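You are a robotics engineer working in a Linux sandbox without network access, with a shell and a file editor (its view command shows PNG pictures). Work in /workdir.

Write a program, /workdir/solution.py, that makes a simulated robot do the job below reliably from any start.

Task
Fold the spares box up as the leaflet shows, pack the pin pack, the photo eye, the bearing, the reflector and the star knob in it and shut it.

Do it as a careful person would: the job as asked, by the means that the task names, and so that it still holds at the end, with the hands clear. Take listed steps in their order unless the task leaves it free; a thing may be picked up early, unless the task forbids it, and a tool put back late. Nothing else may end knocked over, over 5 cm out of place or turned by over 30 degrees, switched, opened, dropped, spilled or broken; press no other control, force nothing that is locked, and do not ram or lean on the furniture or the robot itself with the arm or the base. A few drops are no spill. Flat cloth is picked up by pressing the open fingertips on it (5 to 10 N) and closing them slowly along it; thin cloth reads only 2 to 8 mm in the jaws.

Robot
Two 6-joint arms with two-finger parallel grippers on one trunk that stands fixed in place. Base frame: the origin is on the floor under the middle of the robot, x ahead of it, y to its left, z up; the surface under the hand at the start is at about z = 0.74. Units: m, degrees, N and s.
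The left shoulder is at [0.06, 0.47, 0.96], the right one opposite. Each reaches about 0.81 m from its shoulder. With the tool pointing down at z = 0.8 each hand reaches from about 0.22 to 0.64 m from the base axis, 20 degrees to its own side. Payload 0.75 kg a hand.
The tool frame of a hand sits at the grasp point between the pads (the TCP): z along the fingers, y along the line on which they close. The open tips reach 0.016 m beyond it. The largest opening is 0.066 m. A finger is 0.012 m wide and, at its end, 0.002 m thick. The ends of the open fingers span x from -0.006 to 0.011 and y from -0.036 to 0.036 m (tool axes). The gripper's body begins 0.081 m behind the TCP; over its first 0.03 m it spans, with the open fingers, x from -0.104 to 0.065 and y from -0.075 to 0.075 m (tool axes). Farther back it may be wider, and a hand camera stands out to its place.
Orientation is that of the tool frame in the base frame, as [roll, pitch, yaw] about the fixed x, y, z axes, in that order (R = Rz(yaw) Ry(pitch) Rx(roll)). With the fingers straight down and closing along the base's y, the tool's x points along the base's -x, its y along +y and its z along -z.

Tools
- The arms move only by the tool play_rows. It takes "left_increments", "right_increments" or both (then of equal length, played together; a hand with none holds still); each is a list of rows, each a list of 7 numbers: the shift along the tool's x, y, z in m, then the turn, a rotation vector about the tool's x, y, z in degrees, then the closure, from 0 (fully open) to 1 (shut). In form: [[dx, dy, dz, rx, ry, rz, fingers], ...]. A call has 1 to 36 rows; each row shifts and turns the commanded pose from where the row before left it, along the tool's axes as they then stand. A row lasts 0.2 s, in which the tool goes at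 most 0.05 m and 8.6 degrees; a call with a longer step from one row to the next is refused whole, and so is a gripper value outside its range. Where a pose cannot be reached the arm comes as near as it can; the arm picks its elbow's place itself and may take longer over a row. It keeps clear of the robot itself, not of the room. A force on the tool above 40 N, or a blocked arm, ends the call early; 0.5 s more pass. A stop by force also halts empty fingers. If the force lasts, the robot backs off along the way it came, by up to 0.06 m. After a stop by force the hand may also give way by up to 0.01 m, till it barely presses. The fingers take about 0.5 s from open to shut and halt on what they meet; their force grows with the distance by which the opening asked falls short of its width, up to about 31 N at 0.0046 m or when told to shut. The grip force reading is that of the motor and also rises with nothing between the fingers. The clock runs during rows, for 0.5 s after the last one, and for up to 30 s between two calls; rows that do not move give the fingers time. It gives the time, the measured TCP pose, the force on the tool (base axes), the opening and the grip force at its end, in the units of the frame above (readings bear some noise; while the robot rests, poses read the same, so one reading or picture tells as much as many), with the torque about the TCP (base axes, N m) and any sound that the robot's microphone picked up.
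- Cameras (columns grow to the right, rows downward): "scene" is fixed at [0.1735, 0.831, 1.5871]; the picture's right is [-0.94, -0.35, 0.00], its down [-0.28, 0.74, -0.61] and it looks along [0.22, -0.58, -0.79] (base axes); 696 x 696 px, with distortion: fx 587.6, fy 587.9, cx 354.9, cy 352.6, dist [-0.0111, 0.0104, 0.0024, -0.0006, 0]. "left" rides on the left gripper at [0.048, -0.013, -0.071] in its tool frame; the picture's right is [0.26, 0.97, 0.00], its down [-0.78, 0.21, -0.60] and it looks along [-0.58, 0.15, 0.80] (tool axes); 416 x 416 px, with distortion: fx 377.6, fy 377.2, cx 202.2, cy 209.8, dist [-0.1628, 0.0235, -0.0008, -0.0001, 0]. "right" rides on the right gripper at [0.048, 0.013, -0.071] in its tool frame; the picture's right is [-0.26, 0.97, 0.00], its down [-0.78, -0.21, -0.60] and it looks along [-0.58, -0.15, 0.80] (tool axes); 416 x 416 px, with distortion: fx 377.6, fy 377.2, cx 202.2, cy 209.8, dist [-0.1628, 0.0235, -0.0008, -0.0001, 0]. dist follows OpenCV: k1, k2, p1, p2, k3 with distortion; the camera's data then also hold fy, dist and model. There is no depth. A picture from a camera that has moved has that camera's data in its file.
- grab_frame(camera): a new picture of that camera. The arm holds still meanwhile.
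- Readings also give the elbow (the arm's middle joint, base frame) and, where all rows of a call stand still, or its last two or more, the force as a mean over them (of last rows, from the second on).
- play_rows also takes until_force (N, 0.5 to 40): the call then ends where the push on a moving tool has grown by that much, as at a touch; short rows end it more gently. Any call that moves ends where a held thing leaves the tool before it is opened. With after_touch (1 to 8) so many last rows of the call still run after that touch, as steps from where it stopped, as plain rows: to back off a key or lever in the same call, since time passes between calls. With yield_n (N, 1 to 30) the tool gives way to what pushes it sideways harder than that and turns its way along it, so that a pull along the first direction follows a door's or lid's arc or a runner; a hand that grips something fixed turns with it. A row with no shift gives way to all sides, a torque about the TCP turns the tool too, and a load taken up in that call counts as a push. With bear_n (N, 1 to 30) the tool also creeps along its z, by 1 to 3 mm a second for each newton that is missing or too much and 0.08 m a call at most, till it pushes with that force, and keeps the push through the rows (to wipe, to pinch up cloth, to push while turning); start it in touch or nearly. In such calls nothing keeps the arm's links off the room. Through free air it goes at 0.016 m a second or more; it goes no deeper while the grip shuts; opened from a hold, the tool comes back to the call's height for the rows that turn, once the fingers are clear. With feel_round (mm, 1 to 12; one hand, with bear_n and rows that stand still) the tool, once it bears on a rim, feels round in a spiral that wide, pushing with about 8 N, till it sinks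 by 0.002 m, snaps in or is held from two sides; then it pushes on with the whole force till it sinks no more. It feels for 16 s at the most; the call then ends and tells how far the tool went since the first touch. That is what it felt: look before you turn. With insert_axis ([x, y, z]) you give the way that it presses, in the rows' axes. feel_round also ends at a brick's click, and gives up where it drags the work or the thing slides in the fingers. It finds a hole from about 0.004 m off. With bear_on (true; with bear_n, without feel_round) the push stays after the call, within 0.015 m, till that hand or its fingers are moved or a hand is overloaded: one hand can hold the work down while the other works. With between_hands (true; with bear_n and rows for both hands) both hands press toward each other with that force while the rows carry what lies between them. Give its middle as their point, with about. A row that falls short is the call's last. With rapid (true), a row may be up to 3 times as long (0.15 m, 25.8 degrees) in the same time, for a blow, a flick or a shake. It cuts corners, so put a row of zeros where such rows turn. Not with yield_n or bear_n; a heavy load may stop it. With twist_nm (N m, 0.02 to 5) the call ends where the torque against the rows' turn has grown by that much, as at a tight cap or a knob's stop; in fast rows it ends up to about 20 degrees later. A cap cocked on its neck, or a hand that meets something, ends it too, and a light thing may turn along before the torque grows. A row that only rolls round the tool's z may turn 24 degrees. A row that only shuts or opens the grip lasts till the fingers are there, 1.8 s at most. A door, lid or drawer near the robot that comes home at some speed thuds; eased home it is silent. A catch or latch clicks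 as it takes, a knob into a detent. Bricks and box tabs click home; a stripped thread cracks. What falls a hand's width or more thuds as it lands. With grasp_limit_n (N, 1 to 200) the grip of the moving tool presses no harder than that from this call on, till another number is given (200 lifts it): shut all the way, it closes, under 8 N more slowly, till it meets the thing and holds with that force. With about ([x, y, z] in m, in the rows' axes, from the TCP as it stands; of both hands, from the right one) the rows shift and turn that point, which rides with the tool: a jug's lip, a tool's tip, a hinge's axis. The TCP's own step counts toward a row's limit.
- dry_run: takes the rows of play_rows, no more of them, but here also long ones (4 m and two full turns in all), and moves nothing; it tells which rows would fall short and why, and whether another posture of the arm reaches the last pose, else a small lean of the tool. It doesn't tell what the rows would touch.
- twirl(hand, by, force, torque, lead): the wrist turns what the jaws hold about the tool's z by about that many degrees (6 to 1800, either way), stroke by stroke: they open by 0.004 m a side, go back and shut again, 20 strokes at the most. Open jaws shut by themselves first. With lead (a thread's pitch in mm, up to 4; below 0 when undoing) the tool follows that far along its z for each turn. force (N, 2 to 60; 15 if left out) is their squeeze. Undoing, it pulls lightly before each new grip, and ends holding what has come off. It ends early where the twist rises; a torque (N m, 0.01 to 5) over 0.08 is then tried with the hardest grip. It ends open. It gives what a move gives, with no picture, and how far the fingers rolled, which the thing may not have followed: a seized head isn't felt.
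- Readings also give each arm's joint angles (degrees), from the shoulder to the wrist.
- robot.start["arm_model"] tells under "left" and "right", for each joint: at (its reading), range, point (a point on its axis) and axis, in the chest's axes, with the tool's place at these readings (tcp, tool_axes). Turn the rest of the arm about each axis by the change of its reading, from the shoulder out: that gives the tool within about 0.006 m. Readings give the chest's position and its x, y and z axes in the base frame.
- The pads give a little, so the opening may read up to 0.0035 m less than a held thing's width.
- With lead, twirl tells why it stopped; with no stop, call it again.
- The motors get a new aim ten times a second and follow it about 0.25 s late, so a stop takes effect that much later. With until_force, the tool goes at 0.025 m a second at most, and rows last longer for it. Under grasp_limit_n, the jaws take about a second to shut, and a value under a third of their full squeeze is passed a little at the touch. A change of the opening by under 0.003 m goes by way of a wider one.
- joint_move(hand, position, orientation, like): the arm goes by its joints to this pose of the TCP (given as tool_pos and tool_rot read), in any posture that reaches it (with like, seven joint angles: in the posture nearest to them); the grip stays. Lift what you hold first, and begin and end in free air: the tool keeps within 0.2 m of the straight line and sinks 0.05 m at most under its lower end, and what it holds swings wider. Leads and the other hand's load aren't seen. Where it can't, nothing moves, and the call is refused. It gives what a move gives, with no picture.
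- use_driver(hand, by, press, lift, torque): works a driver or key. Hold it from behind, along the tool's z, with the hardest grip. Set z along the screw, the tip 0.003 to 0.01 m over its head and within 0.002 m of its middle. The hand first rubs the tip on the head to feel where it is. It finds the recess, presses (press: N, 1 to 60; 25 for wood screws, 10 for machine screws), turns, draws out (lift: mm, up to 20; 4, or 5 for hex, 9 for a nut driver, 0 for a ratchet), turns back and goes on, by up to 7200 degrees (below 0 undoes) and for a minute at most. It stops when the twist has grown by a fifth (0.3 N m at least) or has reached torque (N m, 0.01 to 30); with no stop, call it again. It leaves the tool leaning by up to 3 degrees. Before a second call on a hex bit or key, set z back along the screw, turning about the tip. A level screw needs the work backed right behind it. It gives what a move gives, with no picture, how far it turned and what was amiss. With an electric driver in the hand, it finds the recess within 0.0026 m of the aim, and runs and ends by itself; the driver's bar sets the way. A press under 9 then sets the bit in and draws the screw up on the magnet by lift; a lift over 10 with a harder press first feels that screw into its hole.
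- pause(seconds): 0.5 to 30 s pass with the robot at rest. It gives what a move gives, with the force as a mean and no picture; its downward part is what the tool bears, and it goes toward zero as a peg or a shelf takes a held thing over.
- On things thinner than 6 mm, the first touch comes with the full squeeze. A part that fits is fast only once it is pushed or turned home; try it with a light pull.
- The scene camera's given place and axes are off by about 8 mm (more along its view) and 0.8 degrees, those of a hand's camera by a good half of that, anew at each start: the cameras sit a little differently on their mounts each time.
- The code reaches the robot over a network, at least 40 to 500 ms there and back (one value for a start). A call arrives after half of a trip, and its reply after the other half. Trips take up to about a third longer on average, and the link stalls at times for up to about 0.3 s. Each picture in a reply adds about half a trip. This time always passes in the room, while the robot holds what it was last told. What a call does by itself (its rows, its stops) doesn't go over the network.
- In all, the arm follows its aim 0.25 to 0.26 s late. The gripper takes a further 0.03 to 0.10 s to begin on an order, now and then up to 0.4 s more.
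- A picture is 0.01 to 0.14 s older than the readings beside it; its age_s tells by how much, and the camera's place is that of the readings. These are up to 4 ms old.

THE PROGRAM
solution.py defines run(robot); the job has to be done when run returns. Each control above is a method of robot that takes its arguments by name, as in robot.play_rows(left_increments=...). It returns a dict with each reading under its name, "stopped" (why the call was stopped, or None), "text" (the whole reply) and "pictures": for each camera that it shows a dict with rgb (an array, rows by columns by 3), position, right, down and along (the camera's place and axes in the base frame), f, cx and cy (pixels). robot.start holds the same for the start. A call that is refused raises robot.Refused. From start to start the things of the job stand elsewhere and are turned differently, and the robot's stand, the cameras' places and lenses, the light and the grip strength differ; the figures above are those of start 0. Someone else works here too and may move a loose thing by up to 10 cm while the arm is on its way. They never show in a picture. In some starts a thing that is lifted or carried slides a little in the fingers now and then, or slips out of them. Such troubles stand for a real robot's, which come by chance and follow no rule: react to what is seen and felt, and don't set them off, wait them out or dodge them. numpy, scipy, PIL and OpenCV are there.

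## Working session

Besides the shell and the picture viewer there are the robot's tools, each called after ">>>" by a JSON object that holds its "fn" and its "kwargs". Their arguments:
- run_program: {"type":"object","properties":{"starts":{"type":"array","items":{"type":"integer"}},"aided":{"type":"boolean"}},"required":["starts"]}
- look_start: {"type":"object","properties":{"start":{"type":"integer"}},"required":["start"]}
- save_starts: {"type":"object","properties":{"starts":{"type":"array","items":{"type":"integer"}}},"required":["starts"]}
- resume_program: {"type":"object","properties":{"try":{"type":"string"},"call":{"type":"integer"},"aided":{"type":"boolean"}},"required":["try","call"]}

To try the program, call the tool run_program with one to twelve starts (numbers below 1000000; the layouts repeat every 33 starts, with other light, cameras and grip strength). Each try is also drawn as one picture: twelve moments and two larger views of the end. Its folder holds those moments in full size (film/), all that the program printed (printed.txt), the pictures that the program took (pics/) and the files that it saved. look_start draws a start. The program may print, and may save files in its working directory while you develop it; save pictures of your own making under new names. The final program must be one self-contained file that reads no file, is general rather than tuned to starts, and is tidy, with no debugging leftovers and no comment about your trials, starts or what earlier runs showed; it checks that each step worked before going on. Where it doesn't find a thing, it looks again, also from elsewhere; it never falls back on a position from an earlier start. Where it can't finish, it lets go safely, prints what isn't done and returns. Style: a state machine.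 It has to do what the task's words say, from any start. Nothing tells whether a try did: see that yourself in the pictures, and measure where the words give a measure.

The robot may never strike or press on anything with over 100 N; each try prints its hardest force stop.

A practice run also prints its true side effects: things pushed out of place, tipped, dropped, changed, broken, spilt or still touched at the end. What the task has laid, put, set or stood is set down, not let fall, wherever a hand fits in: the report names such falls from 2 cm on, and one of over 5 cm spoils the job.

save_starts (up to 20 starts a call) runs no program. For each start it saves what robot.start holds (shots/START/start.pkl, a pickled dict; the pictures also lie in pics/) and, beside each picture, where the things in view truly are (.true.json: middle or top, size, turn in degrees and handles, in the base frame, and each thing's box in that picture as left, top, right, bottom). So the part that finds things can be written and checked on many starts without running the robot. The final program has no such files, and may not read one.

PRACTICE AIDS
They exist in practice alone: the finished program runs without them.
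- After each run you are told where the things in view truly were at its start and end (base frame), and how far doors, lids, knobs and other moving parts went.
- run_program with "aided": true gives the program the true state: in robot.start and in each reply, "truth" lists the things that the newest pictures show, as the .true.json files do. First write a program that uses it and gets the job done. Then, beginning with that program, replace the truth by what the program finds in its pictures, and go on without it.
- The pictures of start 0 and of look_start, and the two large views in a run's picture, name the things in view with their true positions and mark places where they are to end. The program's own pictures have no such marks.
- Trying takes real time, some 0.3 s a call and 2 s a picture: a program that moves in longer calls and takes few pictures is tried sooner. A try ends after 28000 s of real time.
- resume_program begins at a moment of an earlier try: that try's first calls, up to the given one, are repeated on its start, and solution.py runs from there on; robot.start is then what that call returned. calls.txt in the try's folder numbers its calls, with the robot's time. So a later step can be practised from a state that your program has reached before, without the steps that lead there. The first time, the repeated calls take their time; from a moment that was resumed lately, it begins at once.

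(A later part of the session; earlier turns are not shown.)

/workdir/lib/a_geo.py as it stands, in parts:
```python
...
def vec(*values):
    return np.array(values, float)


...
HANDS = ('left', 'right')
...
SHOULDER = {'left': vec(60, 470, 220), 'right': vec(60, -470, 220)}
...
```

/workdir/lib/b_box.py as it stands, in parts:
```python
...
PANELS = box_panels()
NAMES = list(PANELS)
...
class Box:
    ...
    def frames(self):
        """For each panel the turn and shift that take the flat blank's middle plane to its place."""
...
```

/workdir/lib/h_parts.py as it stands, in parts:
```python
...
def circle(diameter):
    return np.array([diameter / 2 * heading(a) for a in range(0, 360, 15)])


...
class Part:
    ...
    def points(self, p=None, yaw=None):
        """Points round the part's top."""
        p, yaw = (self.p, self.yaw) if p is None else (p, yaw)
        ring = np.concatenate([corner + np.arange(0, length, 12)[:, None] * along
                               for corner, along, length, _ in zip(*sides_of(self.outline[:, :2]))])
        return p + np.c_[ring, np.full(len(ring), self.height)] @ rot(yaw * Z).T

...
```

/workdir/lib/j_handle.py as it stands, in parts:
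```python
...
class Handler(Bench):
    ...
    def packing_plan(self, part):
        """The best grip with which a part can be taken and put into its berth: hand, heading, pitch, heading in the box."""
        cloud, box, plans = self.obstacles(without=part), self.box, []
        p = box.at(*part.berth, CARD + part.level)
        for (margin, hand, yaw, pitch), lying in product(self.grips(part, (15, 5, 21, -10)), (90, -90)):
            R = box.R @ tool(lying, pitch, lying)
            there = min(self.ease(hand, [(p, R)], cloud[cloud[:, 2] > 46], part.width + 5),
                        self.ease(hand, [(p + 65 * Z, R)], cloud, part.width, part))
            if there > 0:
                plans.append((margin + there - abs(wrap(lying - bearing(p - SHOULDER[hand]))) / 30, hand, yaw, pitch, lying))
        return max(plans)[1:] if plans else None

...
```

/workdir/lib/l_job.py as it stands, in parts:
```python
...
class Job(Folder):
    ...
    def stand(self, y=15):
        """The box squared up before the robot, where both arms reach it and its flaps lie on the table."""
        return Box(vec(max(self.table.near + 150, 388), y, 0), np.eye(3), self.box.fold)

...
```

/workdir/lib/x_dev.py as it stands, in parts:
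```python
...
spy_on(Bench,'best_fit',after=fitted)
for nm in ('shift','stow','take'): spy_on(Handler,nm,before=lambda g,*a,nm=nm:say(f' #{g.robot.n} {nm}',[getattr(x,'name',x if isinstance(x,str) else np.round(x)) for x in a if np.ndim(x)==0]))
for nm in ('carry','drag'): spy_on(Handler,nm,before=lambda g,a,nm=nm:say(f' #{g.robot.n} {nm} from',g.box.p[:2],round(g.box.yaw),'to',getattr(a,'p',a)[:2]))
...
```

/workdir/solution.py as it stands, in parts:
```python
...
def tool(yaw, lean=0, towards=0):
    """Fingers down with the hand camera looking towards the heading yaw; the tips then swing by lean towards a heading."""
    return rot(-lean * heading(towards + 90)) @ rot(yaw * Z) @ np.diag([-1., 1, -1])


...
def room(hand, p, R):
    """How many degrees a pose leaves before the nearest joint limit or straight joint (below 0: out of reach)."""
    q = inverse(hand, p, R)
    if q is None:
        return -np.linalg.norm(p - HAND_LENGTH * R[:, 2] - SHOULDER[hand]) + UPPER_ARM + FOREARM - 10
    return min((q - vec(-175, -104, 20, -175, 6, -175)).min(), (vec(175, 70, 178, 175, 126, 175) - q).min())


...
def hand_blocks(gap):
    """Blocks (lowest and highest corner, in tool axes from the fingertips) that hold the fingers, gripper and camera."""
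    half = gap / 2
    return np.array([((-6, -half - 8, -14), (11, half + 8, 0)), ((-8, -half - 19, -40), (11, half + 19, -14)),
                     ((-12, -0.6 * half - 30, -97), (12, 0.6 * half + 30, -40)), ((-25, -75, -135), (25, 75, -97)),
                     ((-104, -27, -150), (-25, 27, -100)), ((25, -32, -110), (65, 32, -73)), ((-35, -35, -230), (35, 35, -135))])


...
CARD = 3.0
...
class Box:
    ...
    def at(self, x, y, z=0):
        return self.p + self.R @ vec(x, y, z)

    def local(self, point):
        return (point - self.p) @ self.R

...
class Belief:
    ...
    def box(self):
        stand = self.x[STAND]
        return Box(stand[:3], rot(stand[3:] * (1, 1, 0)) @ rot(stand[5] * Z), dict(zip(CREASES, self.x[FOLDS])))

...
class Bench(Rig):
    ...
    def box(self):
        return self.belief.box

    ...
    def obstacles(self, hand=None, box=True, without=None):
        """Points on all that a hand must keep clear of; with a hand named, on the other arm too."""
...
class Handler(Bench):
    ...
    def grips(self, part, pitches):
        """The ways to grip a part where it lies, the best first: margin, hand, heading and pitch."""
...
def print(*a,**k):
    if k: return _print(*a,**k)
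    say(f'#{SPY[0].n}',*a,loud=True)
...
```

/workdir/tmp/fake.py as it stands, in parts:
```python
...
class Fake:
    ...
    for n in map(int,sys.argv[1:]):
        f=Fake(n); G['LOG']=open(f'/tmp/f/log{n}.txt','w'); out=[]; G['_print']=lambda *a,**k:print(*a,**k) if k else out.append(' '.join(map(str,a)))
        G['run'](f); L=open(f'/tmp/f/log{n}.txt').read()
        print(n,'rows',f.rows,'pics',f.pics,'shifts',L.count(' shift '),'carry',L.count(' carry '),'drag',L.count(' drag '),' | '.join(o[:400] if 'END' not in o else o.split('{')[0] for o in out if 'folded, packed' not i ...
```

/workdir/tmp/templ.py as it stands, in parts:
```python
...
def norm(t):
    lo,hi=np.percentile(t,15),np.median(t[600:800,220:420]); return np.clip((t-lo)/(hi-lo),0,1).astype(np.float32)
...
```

```bash
cd /workdir && cat lib/k_folder.py
```

```text
# ---------------------------------------------------------------- the folds

PIN_FORCE = 20.0


def profile(box, tip, lean, gap, finger=1, push=None, pitch=0):
    """A waypoint in the box's middle plane: the rear (1) or front (-1) fingertip at (y, z), the tips leaning to the rear."""
    middle = np.array(tip) - finger * gap / 2 * vec(cos(lean), sin(lean))
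    return to(box.at(0, *middle), box.R @ tool(0, lean, 90) @ rot(pitch * Y), gap, None if push is None else box.R @ vec(0, *push))


def on_outside(name, distance, off=0, **fold):
    """(y, z) in the box's axes of a point on the outer face of the lid or its flap, at a distance from their crease."""
    return Box(np.zeros(3), np.eye(3), fold).on(name, 0, PANELS[name][1][1] + distance, -CARD / 2 - off)[1:]


class Folder(Handler):
    """The strokes that fold the box."""

    # ---- flaps that lie on the table

    def plan_crease(self, hand, name, box):
        """The best way to work a crease on a box standing so, with its margin."""
        cloud, plans = self.obstacles(box=False), []
        for along, pitch in product((0, -30, 30) if 'side' in name else (0,), (0, 10, -10, 20, -20)):
            crease = Crease(box, hand, name, along, pitch)
            inside = crease.stance(42)
            poses = [crease.inner(-inside, z, -2, WIDEST) for z in (3, 75)] + [crease.inner(-35, 3, roll, 50) for roll in (14, 28, 42)]
            support = self.table.margin(crease.point(WIDEST - inside, 0)) - 3
            plans.append((min(support, self.ease(hand, poses, cloud)) - abs(pitch) / 20 - abs(along) / 60, crease))
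        return max(plans, key=lambda plan: plan[0])

    def work(self, crease, peak=135):
        """Works a crease once more, and looks how far it then stays folded."""
        hand, arm = crease.hand, self.arm[crease.hand]
        p, R = crease.inner(-crease.stance(42), 75, 0, WIDEST)[:2]
        if np.linalg.norm(arm.p - p) > 40 or np.linalg.norm(rotvec(arm.R.T @ R)) > 20:
            self.rest(OTHER[hand])
            self.travel(hand, p, R, WIDEST)
            self.look(hand, shift=4)
            crease.follow(self.box)
        flatten = peak >= 135 and crease.fold > (58 if 'side' in crease.name else 48)
        inside, roll = crease.stance(crease.length + 4 if flatten else 42), 0 if flatten else -1.7 if crease.fold < 5 else -1
        self.move(**{hand: [crease.inner(-inside, crease.length * sin(min(crease.fold, 90)) + 12, roll, WIDEST)]}, free=True)
        self.look(hand)
        crease.follow(self.box)
        self.move(**{hand: [crease.inner(-inside, 6, roll, WIDEST)]})
        self.move(**{hand: [crease.inner(-inside, CARD, roll, WIDEST), to(push=-PIN_FORCE * Z)]}, stride=4)
        pinned, fold = self.inner_finger(crease), crease.fold
        try:
            if flatten:
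                self.doubt(crease.name, 95, 82, 108, fold)
                self.flatten(crease, inside)
            else:
                self.doubt(crease.name, *((10, 0, 24) if fold < 5 else (42, 28, 56, fold, 70) if fold < 31 else
                                          (0.53 * peak, 0.42 * peak, 0.64 * peak, fold)))
                self.stroke(crease, inside, self.ground_outer_finger(crease, inside, roll), peak)
        except Stopped:
            pass
        self.belief.expect_box(self.box.p + 0.7 * (self.inner_finger(crease) - pinned) * heading(crease.heading))
        self.unpin(crease)
        self.look(hand, 'scene', shift=9)

    def inner_finger(self, crease):
        arm = self.arm[crease.hand]
        p, R = arm.pose
        return (p - crease.origin) @ heading(crease.heading) - arm.opening / 2 * abs(R[:, 1] @ heading(crease.heading))

    def ground_outer_finger(self, crease, inside, roll):
        """Rolls the pinned hand till its torque tells that the outer fingertip just clears the table."""
        def tipping():
            return self.arm[crease.hand].torque @ heading(crease.heading + 90)
        while crease.fold < 3 and tipping() > 0.1 and roll > -6:
            roll -= 0.7
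            self.move(**{crease.hand: [crease.inner(-inside, CARD, roll, WIDEST)]})
        while tipping() < 0.4 and roll < 2:
            roll += 0.4
            self.move(**{crease.hand: [crease.inner(-inside, CARD, roll, WIDEST)]})
        return roll

    def stroke(self, crease, inside, roll, peak):
        """The outer finger takes the flap by its edge and lifts it as the hand rolls about the inner finger."""
        hand, fold = crease.hand, crease.fold
        fresh = fold < 5
        end = roll + (42 if crease.name == 'inner' else 27) * crease.length / 63 if fresh else 42
        rolls, width, grip = np.linspace(roll, end, 9)[1:], crease.contact(inside, fold, roll)[0], 16.5 if fresh else 11
        if fold < 31:
            gap = crease.contact(inside, crease.rolling(inside, fold, roll, rolls)[-1], end)[0] - 10
            self.move(**{hand: [crease.inner(-inside, CARD, roll, width, gap), to(), to()]}, grip=grip)
            inside += np.clip(self.arm[hand].opening + 1.5 - width, -3, 3)
            path = [crease.inner(-inside, CARD, r, crease.contact(inside, f, r)[0] - 1.5, gap, crease.force(min(3, (r + 3) / 4), PIN_FORCE))
                    for f, r in zip(crease.rolling(inside, fold, roll, rolls), rolls)]
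        else:
            widths = [crease.contact(inside, np.interp(r, [roll, end], [fold + 10, peak]), r)[0] for r in rolls]
            path = [crease.inner(-inside, CARD, roll, width - 2, width - 6), to(), to()]
            path += [crease.inner(-inside, CARD, r, w, w - 2, crease.force(3, PIN_FORCE)) for w, r in zip(widths, rolls)]
        self.move(**{hand: path}, turn=1.5 if fresh else 2.7, grip=grip)
        if fresh:
            self.wait(3)

    def flatten(self, crease, inside):
        """Bends a flap that already stands right over towards its parent, and keeps it so for a moment."""
        def way(fold, roll, push):
            return crease.inner(-inside, CARD, roll, min(WIDEST, crease.contact(inside, fold, roll)[0]), None, push)
        start = min(crease.fold, 95)
        path = [way(f, np.interp(f, [start, 115, 150, 172], [0, 40, 40, 15]),
                    crease.force(np.interp(f, [start, 100, 135, 160], [0, 4, 4, 0]), PIN_FORCE)) for f in np.linspace(start, 172, 15)]
        self.move(**{crease.hand: path}, turn=3, grip=25)
        self.wait(6 if 'side' in crease.name else 1)
        self.move(**{crease.hand: [way(f, r, -PIN_FORCE * Z) for f, r in ((140, 28), (110, 20), (85, 5))]})

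    def unpin(self, crease):
        """Rolls the hand upright about the inner finger as the jaws open, and lifts it."""
        arm = self.arm[crease.hand]
        u, width = self.inner_finger(crease), arm.opening
        roll = np.degrees(np.arcsin(arm.R[:, 2] @ heading(crease.heading)))
        push = -min(0.8 * PIN_FORCE, np.linalg.norm(arm.push)) * Z
        self.move(**{crease.hand: [crease.inner(u, CARD, roll, width, arm.gap, push)]})
        arm.gap = width
        path = [crease.inner(u, CARD, roll * (1 - t), width + (WIDEST - width) * t)
                for t in np.linspace(0, 1, max(3, int((WIDEST - width) / 6)))[1:]]
        self.move(**{crease.hand: path + [to(), to(push=0), crease.inner(u, 75, 0, WIDEST)]}, turn=8, free=True)

    # ---- ears and walls

    def sweep(self, hand, name, seconds):
        """Sweeps an ear round with the shut fingers, then opens them astride the side and squeezes ear and side together."""
        sign, end = 1 if name.endswith('+') else -1, 1 if name.startswith('back') else -1
        radius, level = 37, 24

        def axes():
            return self.box.R @ tool(-90 * end, 25, -90 * end)

        def way(fold, outer=95, off=0):
            x, y = 89.5 - radius * sin(fold) + (10 + off) * cos(fold), 76 + radius * cos(fold) + (10 + off) * sin(fold)
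            outer = max(outer, x)
            return to(self.box.at(sign * (x + outer) / 2, end * y, level), axes(), outer - x)
        start = min(self.box.fold[name], 85)
        self.travel(hand, way(start, off=7)[0] + 42 * Z, axes(), way(start, off=7)[2])
        self.look(hand, shift=2)
        self.move(**{hand: [to(way(start, off=7)[0] + 35 * Z, axes()), way(start, off=7)]}, stride=10, free=True)
        self.doubt(name, 97, 82, 112, 65, 45, start)
        pinch = self.box.at(sign * 85.5, end * (78 - radius), level)
        self.move(**{hand: [way(f, np.interp(f, [110, 150], [95, 91])) for f in np.linspace(start, 150, 16)]
                     + [to(pinch, gap=0), to(), to()]}, stride=8, grip=200)
        self.wait(seconds)
        self.move(**{hand: [to(gap=22), to(), to(), to(pinch + 48 * Z), to(*peering(self.box.at(sign * 60, end * 76, 40), axes()), WIDEST)]},
                  stride=15, free=True)
        self.look(hand, 'scene')

    def roll(self):
        """The right hand scoops the front wall up, rolls the inner wall over and in, and presses its tabs home."""
        arm = self.arm['right']

        def scoop():
            return [profile(self.box, (-79 - r * cos(a), CARD / 2 + r * sin(a)), lean, 0) for r, a, lean in (
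                (104, 1, 36), (90, 1, 36), (85, 7, 36), (80, 14, 38), (77, 25, 40), (77, 37, 40), (77, 50, 37), (77, 63, 32), (77, 76, 26), (77, 88, 20))]

        def astride(y, z, lean, outer, push=(0, 0)):
            return profile(self.box, (y, z), lean, (y - outer) / cos(lean), push=push)
        self.travel('right', scoop()[0][0] + 42 * Z, scoop()[0][1], 0)
        self.look('right', shift=2)
        self.move(right=[to(scoop()[0][0] + 10 * Z), scoop()[0]], stride=8, free=True)
        self.doubt('front', 89, 60, 45, 30, 15, 0)
        self.doubt('top', 80, 60, 45, 30, 15, 0)
        self.doubt('inner', 99, 70, 55, 40, 25, 10)
        self.move(right=scoop()[1:], stride=8, turn=4, grip=200)
        for stage in ([(-90, 60, 20, -90), (-78, 58, 20, -78, (5, 0)), (-67, 55, 20, -88, (6, -7)), (-64, 48, 15, -88, (2, -12))],
                      [(-61, 42, 10, -88, (0, -11))], [(-54, 34, 5, -88, (0, -7)), (-47, 25, 0, -87, (0, -5))],
                      [(-47, 14, 0, -85, (0, -2)), (-50, 7, 0, -83)]):
            self.move(right=[astride(*way) for way in stage], stride=4, turn=4)
        self.move(right=[astride(-57, 6, 0, -82), astride(-62, 6, 0, -81), to(gap=0), to(), to()], stride=4)
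        clicks = self.clicks
        for force in (6, 12, 18):
            self.move(right=[to(self.box.at(0, -74, 6), push=force * Z), to(), to()])
            if arm.opening < 10:
                break
        for force in (10, 20, 27):
            if self.clicks < clicks + 2:
                self.move(right=[to(push=-force * Z), to(), to()])
        self.move(right=[to(push=0), to(gap=40), to(), to(), to(self.box.at(0, -74, 85), gap=WIDEST)], stride=15, free=True)
        self.look('right', 'scene')
        return self.clicks > clicks

    def lift_lid(self):
        """The left hand pinches the flap and lifts the lid by it, so that a finger can get under the lid afterwards."""
        def way(angle, out=22):
            box, flap = self.box, max(self.box.fold['flap'], 42)
            return to(box.but({'back': 0.65 * angle, 'lid': 0.35 * angle, 'flap': flap}).on('flap', 0, 272.5 + out),
                      box.R @ tool(0, 90 - angle - flap, -90))
        self.travel('left', *way(0, 72)[:2], 34)
        self.look('left')
        self.move(left=[way(0, 60), way(0)], stride=10, free=True)
        self.move(left=[to(gap=0), to(), to()], grip=200)
        if not 0.7 < self.arm['left'].opening < 6:
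            raise Trouble('the flap is not in the fingers')
        path = [way(a) for a in (*np.linspace(0, 55, 10), 44, 33, 22)] + [to(gap=34), to(), to(), way(22, 75)]
        self.doubt('back', 13, 25, 0, 37)
        self.doubt('lid', 0, 12)
        self.move(left=path, stride=15, free=True)
        self.look('left', 'scene')

    def push_up(self):
        """The left hand slides under the lid and pushes the back wall upright for a moment."""
        box, start = self.box, max(20, self.box.fold['back'] + self.box.fold['lid'] - 10)
        path = [profile(box, on_outside('lid', np.interp(t, [30, 90], [120, 50]), np.interp(t, [20, 65], [22, 0]),
                                        back=0.85 * t, lid=0.15 * t), -50, 0) for t in np.linspace(start, 107, 12)]
        self.travel('left', box.at(0, 315, 50), path[0][1], 0)
        self.move(left=[to(box.at(0, 305, 10)), to(box.at(0, 255, 12))], stride=12, free=True)
        self.doubt('back', 43, 55, 30, 67, 15)
        self.doubt('lid', 2, 14, 28)
        self.move(left=path, stride=15)
        self.wait(5)
        self.move(left=path[:1:-1] + [to(path[2][0] + box.R @ vec(0, 110, 10))], free=True)
        self.rest('left')
        self.look('scene', 'right')

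    def lean_lid(self):
        """With the right hand as a stop before the box, the left one leans the lid over and stays astride its crease."""
        box = self.box

        def way(t):
            back = min(0.85 * t, 90)
            tip = on_outside('lid', np.interp(t, [40, 95], [120, 57]), np.interp(t, [20, 65], [22, 0]), back=back, lid=t - back)
            return profile(self.box, tip, -np.interp(t, [105, 140], [50, 42]), np.interp(t, [80, 110], [0, 64]), -1,
                           np.interp(t, [60, 105], [0, 6]) * vec(-sin(t), cos(t)))
        self.rest('left')
        self.travel('right', box.at(0, -100, 80), box.R @ tool(0, 40, 90), 0)
        self.look('right', 'scene', shift=4)
        self.move(right=[profile(self.box, (y, 36), 40, 0) for y in (-95, -82)], stride=10, free=True)
        self.travel('left', way(35)[0] + box.R @ vec(0, 85, 0), way(35)[1], 0)
        self.doubt('back', 90, 75, 60, 45)
        self.doubt('lid', 52, 38, 66, 20, 5)
        self.move(left=[way(t) for t in np.linspace(35, 142, 16)], stride=15)
        self.insist('left', 1.5, 12, 2)

    def tuck(self):
        """The right hand takes lid and flap between its fingers, bends the flap under and leads it in behind the front wall."""
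        def astride(front, rear, push=None):
            span = np.subtract(rear, front)
            return profile(self.box, front, bearing(span), np.linalg.norm(span), -1, push, -15)

        def way(lid, flap, push=None, off=0):
            front = on_outside('flap', 27, off, back=90, lid=lid, flap=flap)
            return astride(front, on_outside('lid', np.clip(50 - front[0], 112, 136), off, back=90, lid=lid), push)

        def low(y, z, lid, push=None):
            return astride((y, z), on_outside('lid', 112, back=90, lid=lid), push)
        over = way(56, self.box.fold['flap'])
        self.move(right=[to(self.box.at(0, -125, 45)), to(self.box.at(0, -125, 175), over[1], 50), to(over[0] + 55 * Z)], free=True)
        self.look('right', 'scene', enough=0.35)
        flap = self.box.fold['flap']
        self.doubt('lid', 93, 60, 45, 75, 30)
        self.doubt('flap', 86, 65, 50)
        self.doubt('back', 88, 55, 70, 42)
        self.move(right=[way(56, flap, off=10)] + [way(lid, flap, (0, -2)) for lid in (56, 62, 68)], stride=8)
        self.insist('right', 1.5, 6, 1)
        self.move(left=[to(push=-1.5 * self.box.R[:, 1]), to()])
        self.move(right=[way(68, flap + t * (112 - flap), (4 * t, -3)) for t in np.linspace(0, 1, 8)], stride=5)
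        self.insist('right', 2, 9, 1)
        self.move(right=[way(73, 108), low(-64.5, 55, 77.5), low(-67, 55, 80)], stride=4)
        self.move(right=[low(-78, 56, 84, (0, -4)), to(), to()], stride=4)
        self.move(right=[low(-90, 52, 91, (0, -8)), to(), to()], stride=4)
        self.wait(10)
        self.move(right=[to(push=0), to(self.arm['right'].p + 70 * Z)], stride=10, free=True)
        self.move(left=[to(push=0), to(self.arm['left'].p + self.box.R @ vec(0, 50, 50))], stride=10, free=True)
```

```bash
cd /workdir && cat lib/l_job.py
```

```text
# ---------------------------------------------------------------- the job, as a state machine

MOST_TROUBLES = 24


class Job(Folder):
    """Each state looks at what is still to do, does one step of it, checks that step and names the next state."""

    # What each state is for, and how often it may come up.
    STATES = {
        'survey': ('finding the box and the parts', 4),
        'calibrate': ('matching the hands to the cameras', 6),
        'make_room': ('moving the parts out of the way', 20),
        'fold_sides': ('folding up the sides', 30),
        'fold_front_ears': ('folding in the front ears', 16),
        'roll_front': ('rolling the front wall in', 6),
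        'crease_lid': ('creasing the wings and the flap', 32),
        'fold_back_ears': ('folding in the back ears', 12),
        'raise_back': ('raising the back wall', 10),
        'pack': ('packing the parts', 28),
        'shut': ('shutting the lid', 6),
    }

    def __init__(self, robot):
        super().__init__(robot)
        self.state, self.visits, self.troubles, self.shaken = 'survey', Counter(), 0, False
        self.calibrated, self.origin = set(), None

    def run(self):
        while self.state:
            self.visits[self.state] += not self.shaken
            if self.visits[self.state] > self.STATES[self.state][1] or self.troubles > MOST_TROUBLES:
                return self.give_up()
            self.step()
        print('The box is folded, packed and shut.')

    def step(self):
        try:
            if self.shaken:
                self.recover()
            else:
                self.state = getattr(self, self.state)()
        except (Trouble, self.robot.Refused) as trouble:
            print(f'Trouble while {self.STATES[self.state][0]}: {trouble}')
            self.troubles, self.shaken = self.troubles + 1, True

    def clear_hands(self):
        """Puts back what is held, lets go of the box and goes to rest."""
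        for hand in ('right', 'left'):
            arm = self.arm[hand]
            if arm.load and arm.opening > arm.load.width - 6:
                p, R = self.origin
                self.travel(hand, p + (arm.load.level + 25) * Z, R)
                self.set_down(hand, p, R)
            arm.load = None
            self.withdraw(hand)
        self.rest('right', 'left')

    def recover(self):
        self.clear_hands()
        if self.box_found:
            self.take_stock()
        self.shaken = False

    def give_up(self):
        states = list(self.STATES)
        print('Not done: ' + ', '.join(self.STATES[state][0] for state in states[states.index(self.state):]) + '.')
        for _ in range(3):
            try:
                return self.clear_hands()
            except (Trouble, self.robot.Refused) as trouble:
                print(f'Trouble while letting go: {trouble}')

    def take_stock(self):
        """With the arms at rest: finds the box, the table's edges and the parts anew."""
        view, before = self.picture('scene'), self.box
        self.find_box(view)
        self.table = Table(view)
        for part in self.parts:
            if part.packed:
                part.p, part.yaw = self.box.at(*before.local(part.p)), part.yaw + self.box.yaw - before.yaw
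        self.find_parts(view)

    # ---- where the box is worked on

    def stand(self, y=15):
        """The box squared up before the robot, where both arms reach it and its flaps lie on the table."""
        return Box(vec(max(self.table.near + 150, 388), y, 0), np.eye(3), self.box.fold)

    def sweep_of(self, *boxes):
        """The outline of the table that the box covers on its way through these places."""
        return hull_of(np.concatenate([np.r_[box_cloud(box), [box.at(0, -195 if box.fold['front'] < 60 else -100)]] for box in boxes]))

    def clear_way(self, *boxes):
        """Moves one part that lies in the box's way, if any does; tells whether one did."""
        self.hunt_parts()
        keep_out = self.sweep_of(self.box, *boxes)
        in_the_way = [part for part in self.parts if not part.packed and outside(keep_out, part.points()).min() < 14]
        if in_the_way:
            self.shift(max(in_the_way, key=lambda part: (bool(self.grips(part, (15, 33))), -part.p[1])), keep_out)
        return bool(in_the_way)

    def bring(self, goal):
        for hand in HANDS:
            self.let_go(hand)
        if self.clear_way(goal, self.stand()):
            return
        if max(self.box.fold['side-'], self.box.fold['side+']) > 60:
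            self.carry(goal)
        else:
            self.drag(goal.p)

    def in_place(self):
        """Tells whether the box is at its stand; if not, takes a step to bring it there."""
        x, y, _ = self.box.p - self.stand().p
        if -34 < x < 20 and abs(y) < 25 and abs(self.box.yaw) < 6:
            return True
        self.bring(self.stand())
        return False

    # ---- the states

    def survey(self):
        self.rest(*HANDS)
        self.take_stock()
        return 'calibrate'

    def calibrate(self):
        """Each hand camera sees the blank from three postures, which tells how far that arm's readings are off."""
        hand = next(hand for hand in HANDS if hand not in self.calibrated)
        self.rest(OTHER[hand])
        target = min((self.box.at(0, y) for y in (-70, 200)), key=lambda p: p[1] if hand == 'right' else 0)
        options, used = self.viewpoints(hand, target, (230, 300, 380, 460, 540)), []
        for _ in range(min(5, len(options))):
            choice = max(options, key=lambda o: -o[0] / 4 + (min(np.linalg.norm(o[2] - wrist) for wrist in used) if used
                                                            else -abs(o[2][0]) - abs(o[2][2])))
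            options = [option for option in options if option is not choice]
            self.travel(hand, *choice[1], WIDEST)
            if self.sight_box(hand):
                used.append(choice[2])
            if len(used) == 3:
                break
        else:
            raise Trouble(f'the {hand} camera does not see the box well')
        self.calibrated.add(hand)
        if len(self.calibrated) < len(HANDS):
            return 'calibrate'
        self.rest(hand)
        self.take_stock()
        return 'make_room'

    def make_room(self):
        return 'make_room' if self.clear_way(self.stand(200), self.stand()) else 'fold_sides'

    def fold_sides(self):
        """The nearer side comes first, as working the farther one draws the blank towards the table's edge."""
        sides = sorted((name for name in ('side-', 'side+') if self.box.fold[name] < 84), key=lambda name: self.box.on(name, *PANELS[name][1])[0])
        if not sides:
            return 'fold_front_ears'
        for name in sorted(sides, key=lambda name: self.box.fold[name] < 5):
            margin, crease = self.plan_crease('left', name, self.box)
            if margin > (2 if crease.fold < 5 else 0):
                self.work(crease)
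                return 'fold_sides'
        turning = max(self.box.fold['side-'], self.box.fold['side+']) > 60
        places = [Box(self.stand(y).p, np.eye(3) if turning else self.box.R, self.box.fold) for y in (15, 80, 140, 200, 260)]
        self.bring(max(places, key=lambda box: min(8, max(self.plan_crease('left', name, box)[0] for name in sides))))
        return 'fold_sides'

    def fold_front_ears(self):
        """The inner wall is first lifted a little, so that a finger can get under it later."""
        if not self.in_place():
            return 'fold_front_ears'
        crease = self.plan_crease('right', 'inner', self.box)[1]
        ears = [name for name in ('front ear-', 'front ear+') if self.box.fold[name] < 84]
        if crease.fold < 7:
            self.let_go('left')
            self.work(crease)
        elif ears:
            self.hold('left', 25, 35, 25)
            self.sweep('right', ears[0], 3)
        else:
            return 'roll_front'
        return 'fold_front_ears'

    def roll_front(self):
        if self.in_place():
            self.hold('left', 25, 35, 25)
            clicked = self.roll()
            if clicked and self.box.fold['front'] > 82:
                self.let_go('left')
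                return 'crease_lid'
        return 'roll_front'

    def crease_lid(self):
        """The wings are bent well past square to clear the sides; the flap stays springy, as its spring holds the lid shut."""
        names = [name for name, least in (('wing-', 93), ('wing+', 93), ('flap', 38)) if self.box.fold[name] < least]
        if not names:
            return 'fold_back_ears'
        margin, crease = self.plan_crease('left', names[0], self.box)
        if margin > 0:
            self.work(crease, 105 if names[0] == 'flap' else 135)
        else:
            self.bring(self.stand())
        return 'crease_lid'

    def fold_back_ears(self):
        ears = [name for name in ('back ear-', 'back ear+') if self.box.fold[name] < 88]
        if not ears:
            return 'raise_back'
        if self.in_place():
            self.hold('right', -8, 30, 18)
            self.sweep('left', ears[0], 4)
        return 'fold_back_ears'

    def raise_back(self):
        fold = self.box.fold
        if fold['back'] > 32:
            self.let_go('right')
            return 'pack'
        if self.in_place():
            self.hold('right', -8, 30, 18)
            if fold['back'] + 0.77 * fold['lid'] < 8:
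                self.lift_lid()
            else:
                self.push_up()
        return 'raise_back'

    def astray(self, part):
        """Tells whether a part is still to be packed, or lies so far off its berth that it is in the way."""
        if not part.packed:
            return True
        x, y, _ = self.box.local(part.points()).T
        return bool(np.abs(x).max() > 73 or y.min() < -64 or y.max() > 68 or abs(self.box.local(part.p)[0] - part.berth[0]) > 8)

    def pack(self):
        self.hunt_parts()
        part = next(filter(self.astray, self.parts), None)
        if part is None:
            return 'shut'
        if self.in_place():
            plan = self.packing_plan(part)
            if plan:
                self.stow(part, *plan)
            else:
                self.shift(part, self.sweep_of(self.box))
        return 'pack'

    def shut(self):
        if self.box.fold['lid'] < 86 and self.in_place():
            self.lean_lid()
            self.tuck()
            self.rest('left')
        self.wait(8)
        self.look('right', 'scene', shift=6, enough=0.4)
        if self.box.fold['lid'] + self.box.fold['back'] < 175:
            return 'shut'
        self.rest(*HANDS)
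        return None


def run(robot):
    Job(robot).run()
```

```bash
cd /workdir && python - <<'E'
s=open('lib/x_dev.py').read()
s=s.replace("[getattr(x,'name',x if isinstance(x,str) else np.round(x)) for x in a if np.ndim(x)==0]","[x.name if hasattr(x,'name') else x if isinstance(x,str) else round(float(x)) for x in a if np.ndim(x)==0]")
open('lib/x_dev.py','w').write(s)
E
./mk && time python tmp/fake.py 31; grep -v look /tmp/f/log31.txt | head -80
```

```text
31 rows 3516 pics 128 shifts 32 carry 1 drag 0 #799 Not done: packing the parts, shutting the lid. | END #802 t=703 real 6s cpu 6s pack 
#0 t=0 [0s cpu 0] survey
#2 t=5 [0s cpu 0] calibrate
#17 t=40 [1s cpu 1] make_room
 #17 shift ['pin pack']
 #17 take ['right', 'pin pack', 67, 15]
   down [ 464. -228.    0.]
 #28 shift ['photo eye']
 #28 take ['left', 'photo eye', 329, 5]
   down [646. 416.   0.]
 #40 shift ['reflector']
 #40 take ['right', 'reflector', 21, 25]
   down [ 520. -312.    0.]
 #52 shift ['star knob']
 #52 take ['right', 'star knob', 64, 15]
   down [ 464. -382.    0.]
#63 t=102 [1s cpu 1] fold_sides
 #63 work side- 0 along-30 pitch0 at [409. 270.] -12
 #87 work side- 10 along-30 pitch0 at [405.1 270.8] -12
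 #105 work side- 42 along0 pitch0 at [401.3 271.6] -12
 #122 work side- 72 along0 pitch0 at [400.8 271.7] -12
 #133 work side+ 0 along0 pitch10 at [400.8 271.7] -12
 #156 work side+ 10 along0 pitch10 at [404.7 270.9] -12
 #174 work side+ 42 along0 pitch10 at [408.5 270.1] -12
 #191 work side+ 72 along0 pitch10 at [409. 270.] -12
#202 t=199 [2s cpu 2] fold_front_ears
 #202 carry from [409. 270.] -12 to [416.  15.]
 #210 work inner 0 along0 pitch-20 at [416.  15.] 0
 #240 sweep right front ear- 3
 #248 sweep right front ear+ 3
#256 t=258 [3s cpu 3] roll_front
 #256 roll
#273 t=283 [3s cpu 3] crease_lid
 #273 work wing- 0 along0 pitch0 at [416.   11.2] 0
 #297 work wing- 10 along0 pitch0 at [412.   11.2] 0
 #315 work wing- 42 along0 pitch0 at [408.   11.2] 0
 #332 work wing- 72 along0 pitch0 at [407.4  11.2] 0
 #343 work wing+ 0 along0 pitch0 at [407.4  11.2] 0
 #366 work wing+ 10 along0 pitch0 at [411.4  11.2] 0
 #384 work wing+ 42 along0 pitch0 at [415.5  11.2] 0
 #401 work wing+ 72 along0 pitch0 at [416.   11.2] 0
 #412 work flap 0 along0 pitch0 at [416.   11.2] 0
 #435 work flap 10 along0 pitch0 at [416.   15.2] 0
#453 t=406 [4s cpu 4] fold_back_ears
 #459 sweep left back ear- 4
 #467 sweep left back ear+ 4
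#475 t=438 [4s cpu 4] raise_back
 #475 lift_lid
 #482 push_up
#491 t=467 [4s cpu 4] pack
 #491 shift ['pin pack']
 #491 take ['right', 'pin pack', 31, 15]
   down [ 464. -228.    0.]
 #502 shift ['pin pack']
 #502 take ['right', 'pin pack', 31, 15]
   down [ 464. -228.    0.]
 #513 shift ['pin pack']
 #513 take ['right', 'pin pack', 31, 15]
   down [ 464. -228.    0.]
 #524 shift ['pin pack']
 #524 take ['right', 'pin pack', 31, 15]
   down [ 464. -228.    0.]
 #535 shift ['pin pack']
 #535 take ['right', 'pin pack', 31, 15]
   down [ 464. -228.    0.]
 #546 shift ['pin pack']
 #546 take ['right', 'pin pack', 31, 15]
   down [ 464. -228.    0.]
 #557 shift ['pin pack']
 #557 take ['right', 'pin pack', 31, 15]
   down [ 464. -228.    0.]
 #568 shift ['pin pack']
 #568 take ['right', 'pin pack', 31, 15]
   down [ 464. -228.    0.]
 #579 shift ['pin pack']
 #579 take ['right', 'pin pack', 31, 15]
   down [ 464. -228.    0.]
 #590 shift ['pin pack']
 #590 take ['right', 'pin pack', 31, 15]
   down [ 464. -228.    0.]
 #601 shift ['pin pack']
real	0m6.083s
user	0m6.143s
sys	0m0.107s
```

```bash
cd /workdir && cat > tmp/dbg.py <<'E'
import sys,pickle,numpy as np,os
os.chdir('/tmp/f'); G={}; exec(compile(open('/workdir/solution.py').read(),'solution.py','exec'),G); globals().update(G)
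def load(f):
    st=pickle.load(open(f,'rb')); g=G['thaw'](st['job'],{}); g.readings=st['readings']; return g
E
cat > tmp/d1.py <<'E'
exec(open('/workdir/tmp/dbg.py').read())
g=load('/tmp/f/ck_491.pkl'); part=g.parts[0]; box=g.box; print(box.p,box.yaw,{k:round(v) for k,v in box.fold.items()})
cloud=g.obstacles(without=part); p=box.at(*part.berth,CARD+part.level)
print(g.grips(part,(15,5,21,-10)))
for pitch in (15,5,21,-10):
  for lying in (90,-90):
    R=box.R@tool(lying,pitch,lying); hand='right'
    out=[]
    for pp,cl,gap in((p,cloud[cloud[:,2]>46],part.width+5),(p+65*Z,cloud,part.width)):
        blocks=hand_blocks(gap); local=((cl-pp)@R)[:,None]
        d=np.linalg.norm(np.maximum(0,np.maximum(blocks[:,0]-local,local-blocks[:,1])),axis=2)
        out.append((round(room(hand,pp,R),1),d.min(0).round(),box.local(cl[d.min(1).argmin()]).round()))
    print(pitch,lying,*out)
E
python tmp/d1.py
```

```text
Traceback (most recent call last):
  File "/workdir/tmp/d1.py", line 2, in <module>
    g=load('/tmp/f/ck_491.pkl'); part=g.parts[0]; box=g.box; print(box.p,box.yaw,{k:round(v) for k,v in box.fold.items()})
                                                             ~~~~~^^^^^^^^^^^^^^^^^^^^^^^^^^^^^^^^^^^^^^^^^^^^^^^^^^^^^^^^
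  File "solution.py", line 2095, in print
    say(f'#{SPY[0].n}',*a,loud=True)
            ~~~^^^
IndexError: list index out of range
```

```bash
cd /workdir && echo "import builtins; print=builtins.print" >> tmp/dbg.py && python tmp/d1.py
```

```text
[416.   19.2   0. ] 0.0 {'front': 89, 'top': 80, 'inner': 99, 'back': 43, 'lid': 2, 'flap': 42, 'side+': 95, 'front ear+': 97, 'back ear+': 97, 'wing+': 95, 'side-': 95, 'front ear-': 97, 'back ear-': 97, 'wing-': 95}
[(np.float64(11.625), 'right', np.float64(30.92202618292429), 15), (np.float64(11.125), 'right', np.float64(30.92202618292429), 5), (np.float64(9.92418957460281), 'right', np.float64(30.92202618292429), 21), (np.float64(9.25), 'right', np.float64(30.92202618292429), -10)]
15 90 (np.float64(19.4), array([25.,  0.,  1., 50., 61., 14., 82.]), array([-83., -12.,  46.])) (np.float64(25.6), array([ 28.,  38.,  63., 115., 107.,  79., 147.]), array([-83., -12.,  46.]))
15 -90 (np.float64(-30.1), array([25.,  0.,  1., 50., 66., 19., 65.]), array([-83.,  12.,  46.])) (np.float64(-33.2), array([ 28.,  38.,  63.,  99., 131.,  53., 110.]), array([-83.,  12.,  46.]))
5 90 (np.float64(13.4), array([25.,  0.,  2., 57., 36., 28., 94.]), array([-83.,   0.,  46.])) (np.float64(18.9), array([ 30.,  41.,  67., 122.,  82.,  93., 153.]), array([-83., -12.,  46.]))
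5 -90 (np.float64(2.9), array([25.,  0.,  2., 57., 65., 30., 89.]), array([-83.,  12.,  46.])) (np.float64(7.1), array([ 30.,  41.,  67., 116., 130.,  70., 132.]), array([-83.,  12.,  46.]))
21 90 (np.float64(21.8), array([24.,  0.,  0., 44., 65.,  7., 74.]), array([-83., -12.,  46.])) (np.float64(28.5), array([ 27.,  37.,  61., 109., 121.,  70., 139.]), array([-83., -12.,  46.]))
21 -90 (np.float64(-49.0), array([24.,  0.,  0., 44., 65., 13., 50.]), array([-83.,  24.,  46.])) (np.float64(-51.3), array([ 27.,  37.,  61.,  89., 130.,  43.,  95.]), array([-83.,  12.,  46.]))
-10 90 (np.float64(-14.2), array([24.,  0.,  1., 54.,  5., 39., 77.]), array([-83.,  12.,  46.])) (np.float64(-17.8), array([ 30.,  40.,  65., 108.,  45., 104., 121.]), array([-83.,   0.,  46.]))
-10 -90 (np.float64(16.7), array([24.,  0.,  1., 54., 47., 39., 89.]), array([-83.,   0.,  46.])) (np.float64(22.6), array([ 30.,  40.,  65., 119., 111.,  95., 154.]), array([-83.,   0.,  46.]))
```

```bash
cd /workdir && sed -i 's/cloud\[cloud\[:, 2\] > 46\]/cloud[cloud[:, 2] > 55]/' lib/j_handle.py && ./mk && time python tmp/fake.py $(seq 0 32) 2>&1 | cut -c1-330
```

```text
0 rows 2469 pics 100 shifts 7 carry 1 drag 0 #493 Trouble while packing the parts: there is no way to move the pin pack | #496 Trouble while packing the parts: there is no way to move the pin pack | #496 Trouble while packing the parts: there is no way to move the pin pack | #496 Not done: packing the parts, shutting the lid. | 
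1 rows 437 pics 9 shifts 6 carry 0 drag 0 #50 Trouble while moving the parts out of the way: there is no way to move the bearing | #53 Trouble while moving the parts out of the way: there is no way to move the bearing | #53 Trouble while moving the parts out of the way: there is no way to move the bearing | #53 Not done: moving 
2 rows 2647 pics 113 shifts 8 carry 1 drag 0 #549 Trouble while packing the parts: there is no way to move the reflector | #552 Trouble while packing the parts: there is no way to move the reflector | #552 Trouble while packing the parts: there is no way to move the reflector | #552 Not done: packing the parts, shutting the lid.
3 rows 367 pics 9 shifts 6 carry 0 drag 0 #49 Trouble while moving the parts out of the way: there is no way to move the reflector | #52 Trouble while moving the parts out of the way: there is no way to move the reflector | #52 Trouble while moving the parts out of the way: there is no way to move the reflector | #52 Not done: m
4 rows 2857 pics 125 shifts 3 carry 1 drag 0 END #583 t=571 real 5s cpu 5s None 
5 rows 2947 pics 126 shifts 4 carry 1 drag 0 END #592 t=589 real 4s cpu 4s None 
6 rows 2936 pics 125 shifts 3 carry 1 drag 0 END #583 t=587 real 4s cpu 4s None 
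7 rows 3116 pics 127 shifts 5 carry 1 drag 0 #587 Trouble while shutting the lid: the right hand cannot reach [444. -27. 176.] | #599 Trouble while shutting the lid: the right hand cannot reach [444. -27. 176.] | #611 Trouble while shutting the lid: the right hand cannot reach [444. -27. 176.] | #611 Not done: shutting the lid. 
8 rows 2649 pics 108 shifts 7 carry 1 drag 0 #528 Trouble while packing the parts: there is no way to move the bearing | #531 Trouble while packing the parts: there is no way to move the bearing | #531 Trouble while packing the parts: there is no way to move the bearing | #531 Not done: packing the parts, shutting the lid. | END
9 rows 396 pics 9 shifts 6 carry 0 drag 0 #49 Trouble while moving the parts out of the way: there is no way to move the pin pack | #52 Trouble while moving the parts out of the way: there is no way to move the pin pack | #52 Trouble while moving the parts out of the way: there is no way to move the pin pack | #52 Not done: movi
10 rows 425 pics 9 shifts 6 carry 0 drag 0 #50 Trouble while moving the parts out of the way: there is no way to move the pin pack | #53 Trouble while moving the parts out of the way: there is no way to move the pin pack | #53 Trouble while moving the parts out of the way: there is no way to move the pin pack | #53 Not done: mov
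11 rows 3054 pics 125 shifts 3 carry 1 drag 0 END #585 t=611 real 4s cpu 4s None 
12 rows 2430 pics 104 shifts 7 carry 1 drag 0 #506 Trouble while packing the parts: there is no way to move the photo eye | #509 Trouble while packing the parts: there is no way to move the photo eye | #509 Trouble while packing the parts: there is no way to move the photo eye | #509 Not done: packing the parts, shutting the lid
13 rows 2973 pics 127 shifts 5 carry 1 drag 0 END #603 t=595 real 5s cpu 5s None 
14 rows 3035 pics 126 shifts 4 carry 1 drag 0 END #596 t=607 real 5s cpu 5s None 
15 rows 3016 pics 126 shifts 4 carry 1 drag 0 END #596 t=603 real 4s cpu 4s None 
16 rows 2306 pics 99 shifts 6 carry 1 drag 0 #480 Trouble while packing the parts: there is no way to move the pin pack | #483 Trouble while packing the parts: there is no way to move the pin pack | #483 Trouble while packing the parts: there is no way to move the pin pack | #483 Not done: packing the parts, shutting the lid. | 
17 rows 462 pics 9 shifts 6 carry 0 drag 0 #49 Trouble while moving the parts out of the way: there is no way to move the reflector | #52 Trouble while moving the parts out of the way: there is no way to move the reflector | #52 Trouble while moving the parts out of the way: there is no way to move the reflector | #52 Not done: 
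18 rows 394 pics 9 shifts 6 carry 0 drag 0 #49 Trouble while moving the parts out of the way: there is no way to move the photo eye | #52 Trouble while moving the parts out of the way: there is no way to move the photo eye | #52 Trouble while moving the parts out of the way: there is no way to move the photo eye | #52 Not done: 
19 rows 2886 pics 127 shifts 5 carry 1 drag 0 END #602 t=577 real 5s cpu 5s None 
20 rows 2894 pics 126 shifts 4 carry 1 drag 0 END #593 t=579 real 5s cpu 5s None 
21 rows 2850 pics 126 shifts 4 carry 1 drag 0 END #594 t=570 real 5s cpu 5s None 
22 rows 2832 pics 126 shifts 4 carry 1 drag 0 END #593 t=566 real 5s cpu 5s None 
23 rows 3466 pics 137 shifts 27 carry 1 drag 1 #795 Not done: packing the parts, shutting the lid. | END #798 t=693 real 5s cpu 5s pack 
24 rows 2838 pics 126 shifts 4 carry 1 drag 0 END #593 t=568 real 5s cpu 5s None 
25 rows 2972 pics 127 shifts 5 carry 1 drag 0 END #604 t=594 real 5s cpu 5s None 
26 rows 2752 pics 125 shifts 3 carry 1 drag 0 END #581 t=550 real 5s cpu 5s None 
27 rows 379 pics 8 shifts 5 carry 0 drag 0 #39 Trouble while moving the parts out of the way: there is no way to move the pin pack | #42 Trouble while moving the parts out of the way: there is no way to move the pin pack | #42 Trouble while moving the parts out of the way: there is no way to move the pin pack | #42 Not done: mov
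28 rows 2777 pics 125 shifts 3 carry 1 drag 0 END #580 t=555 real 5s cpu 5s None 
29 rows 460 pics 9 shifts 6 carry 0 drag 0 #52 Trouble while moving the parts out of the way: there is no way to move the photo eye | #55 Trouble while moving the parts out of the way: there is no way to move the photo eye | #55 Trouble while moving the parts out of the way: there is no way to move the photo eye | #55 Not done: 
30 rows 3004 pics 127 shifts 5 carry 1 drag 0 END #607 t=601 real 5s cpu 5s None 
31 rows 2940 pics 126 shifts 4 carry 1 drag 0 END #596 t=588 real 5s cpu 5s None 
32 rows 478 pics 10 shifts 7 carry 0 drag 0 #61 Trouble while moving the parts out of the way: there is no way to move the pin pack | #64 Trouble while moving the parts out of the way: there is no way to move the pin pack | #64 Trouble while moving the parts out of the way: there is no way to move the pin pack | #64 Not done: mo
real	2m9.369s
user	2m8.967s
sys	0m1.125s
```

```bash
cd /workdir && cat > tmp/plan.py <<'E'
"""plan.py START... : top view of fake runs' layouts at start and at the end"""
exec(open('/workdir/tmp/dbg.py').read())
import glob
def draw(g,title):
    S=0.33; im=np.full((int(800*S),int(1300*S),3),255,np.uint8)
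    px=lambda p:(int((750-p[1])*S),int((880-p[0])*S))
    cv2.rectangle(im,px((g.table.near,g.table.right)),px((900,800)),(235,235,235),-1)
    for h in HANDS: cv2.circle(im,px(SHOULDER[h]),int(590*S),(200,200,150),1)
    for p in g.table.front: cv2.circle(im,px(p),1,(0,0,0),-1)
    for b,c in((g.box,(0,120,200)),(g.stand(),(150,200,230))):
        fr=b.frames()
        for n in NAMES: cv2.polylines(im,[np.array([px(fr[n][1]+fr[n][0]@vec(*q,0)) for q in PANELS[n][3]])],True,c,1)
    for part,c in zip(g.parts,((200,80,0),(0,200,200),(0,100,255),(0,0,255),(0,0,0))):
        if part.p is not None: cv2.fillPoly(im,[np.array([px(q) for q in part.points()])],c)
    cv2.putText(im,title,(3,14),0,0.5,(0,0,0)); return im
ims=[]
for n in sys.argv[1:]:
    cks=sorted(glob.glob(f'/tmp/f/{n}/ck_*.pkl'),key=lambda f:int(f.split('_')[-1][:-4]))
    ims.append(np.hstack([draw(load(cks[3]),n),draw(load(cks[-1]),'end')]))
if len(ims)%2: ims.append(ims[0]*0+255)
cv2.imwrite('/workdir/tmp/plan.png',np.vstack([np.hstack(ims[i:i+2]) for i in range(0,len(ims),2)]))
E
python - <<'E'
s=open('/workdir/tmp/fake.py').read()
s=s.replace("        f=Fake(n); G['LOG']","        os.system(f'rm -rf /tmp/f/{n}; mkdir -p /tmp/f/{n}'); os.chdir(f'/tmp/f/{n}')\n        f=Fake(n); G['LOG']")
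s=s.replace("' | '.join(o[:400] if 'END' not in o else o.split('{')[0] for o in out if 'folded, packed' not in o)","' | '.join(dict.fromkeys(o.split(' ',1)[1][:400] if 'END' not in o else o.split('real')[0] for o in out if 'folded, packed' not in o and 'Not done' not in o))")
open('/workdir/tmp/fake.py','w').write(s)
E
cat > tmp/fall <<'E'
#!/bin/bash
cd /workdir; L=${@:-$(seq 0 32)}; echo $L | tr ' ' '\n' | OMP_NUM_THREADS=1 OPENBLAS_NUM_THREADS=1 xargs -P2 -n3 python tmp/fake.py 2>&1 | sort -n | cut -c1-260
E
chmod +x tmp/fall; tmp/fall 0 1 2 3 9 10 16 17 23 27 >/dev/null; python tmp/plan.py 0 1 2 3 9 10 16 17 23 27
```

```text
(no output)
```

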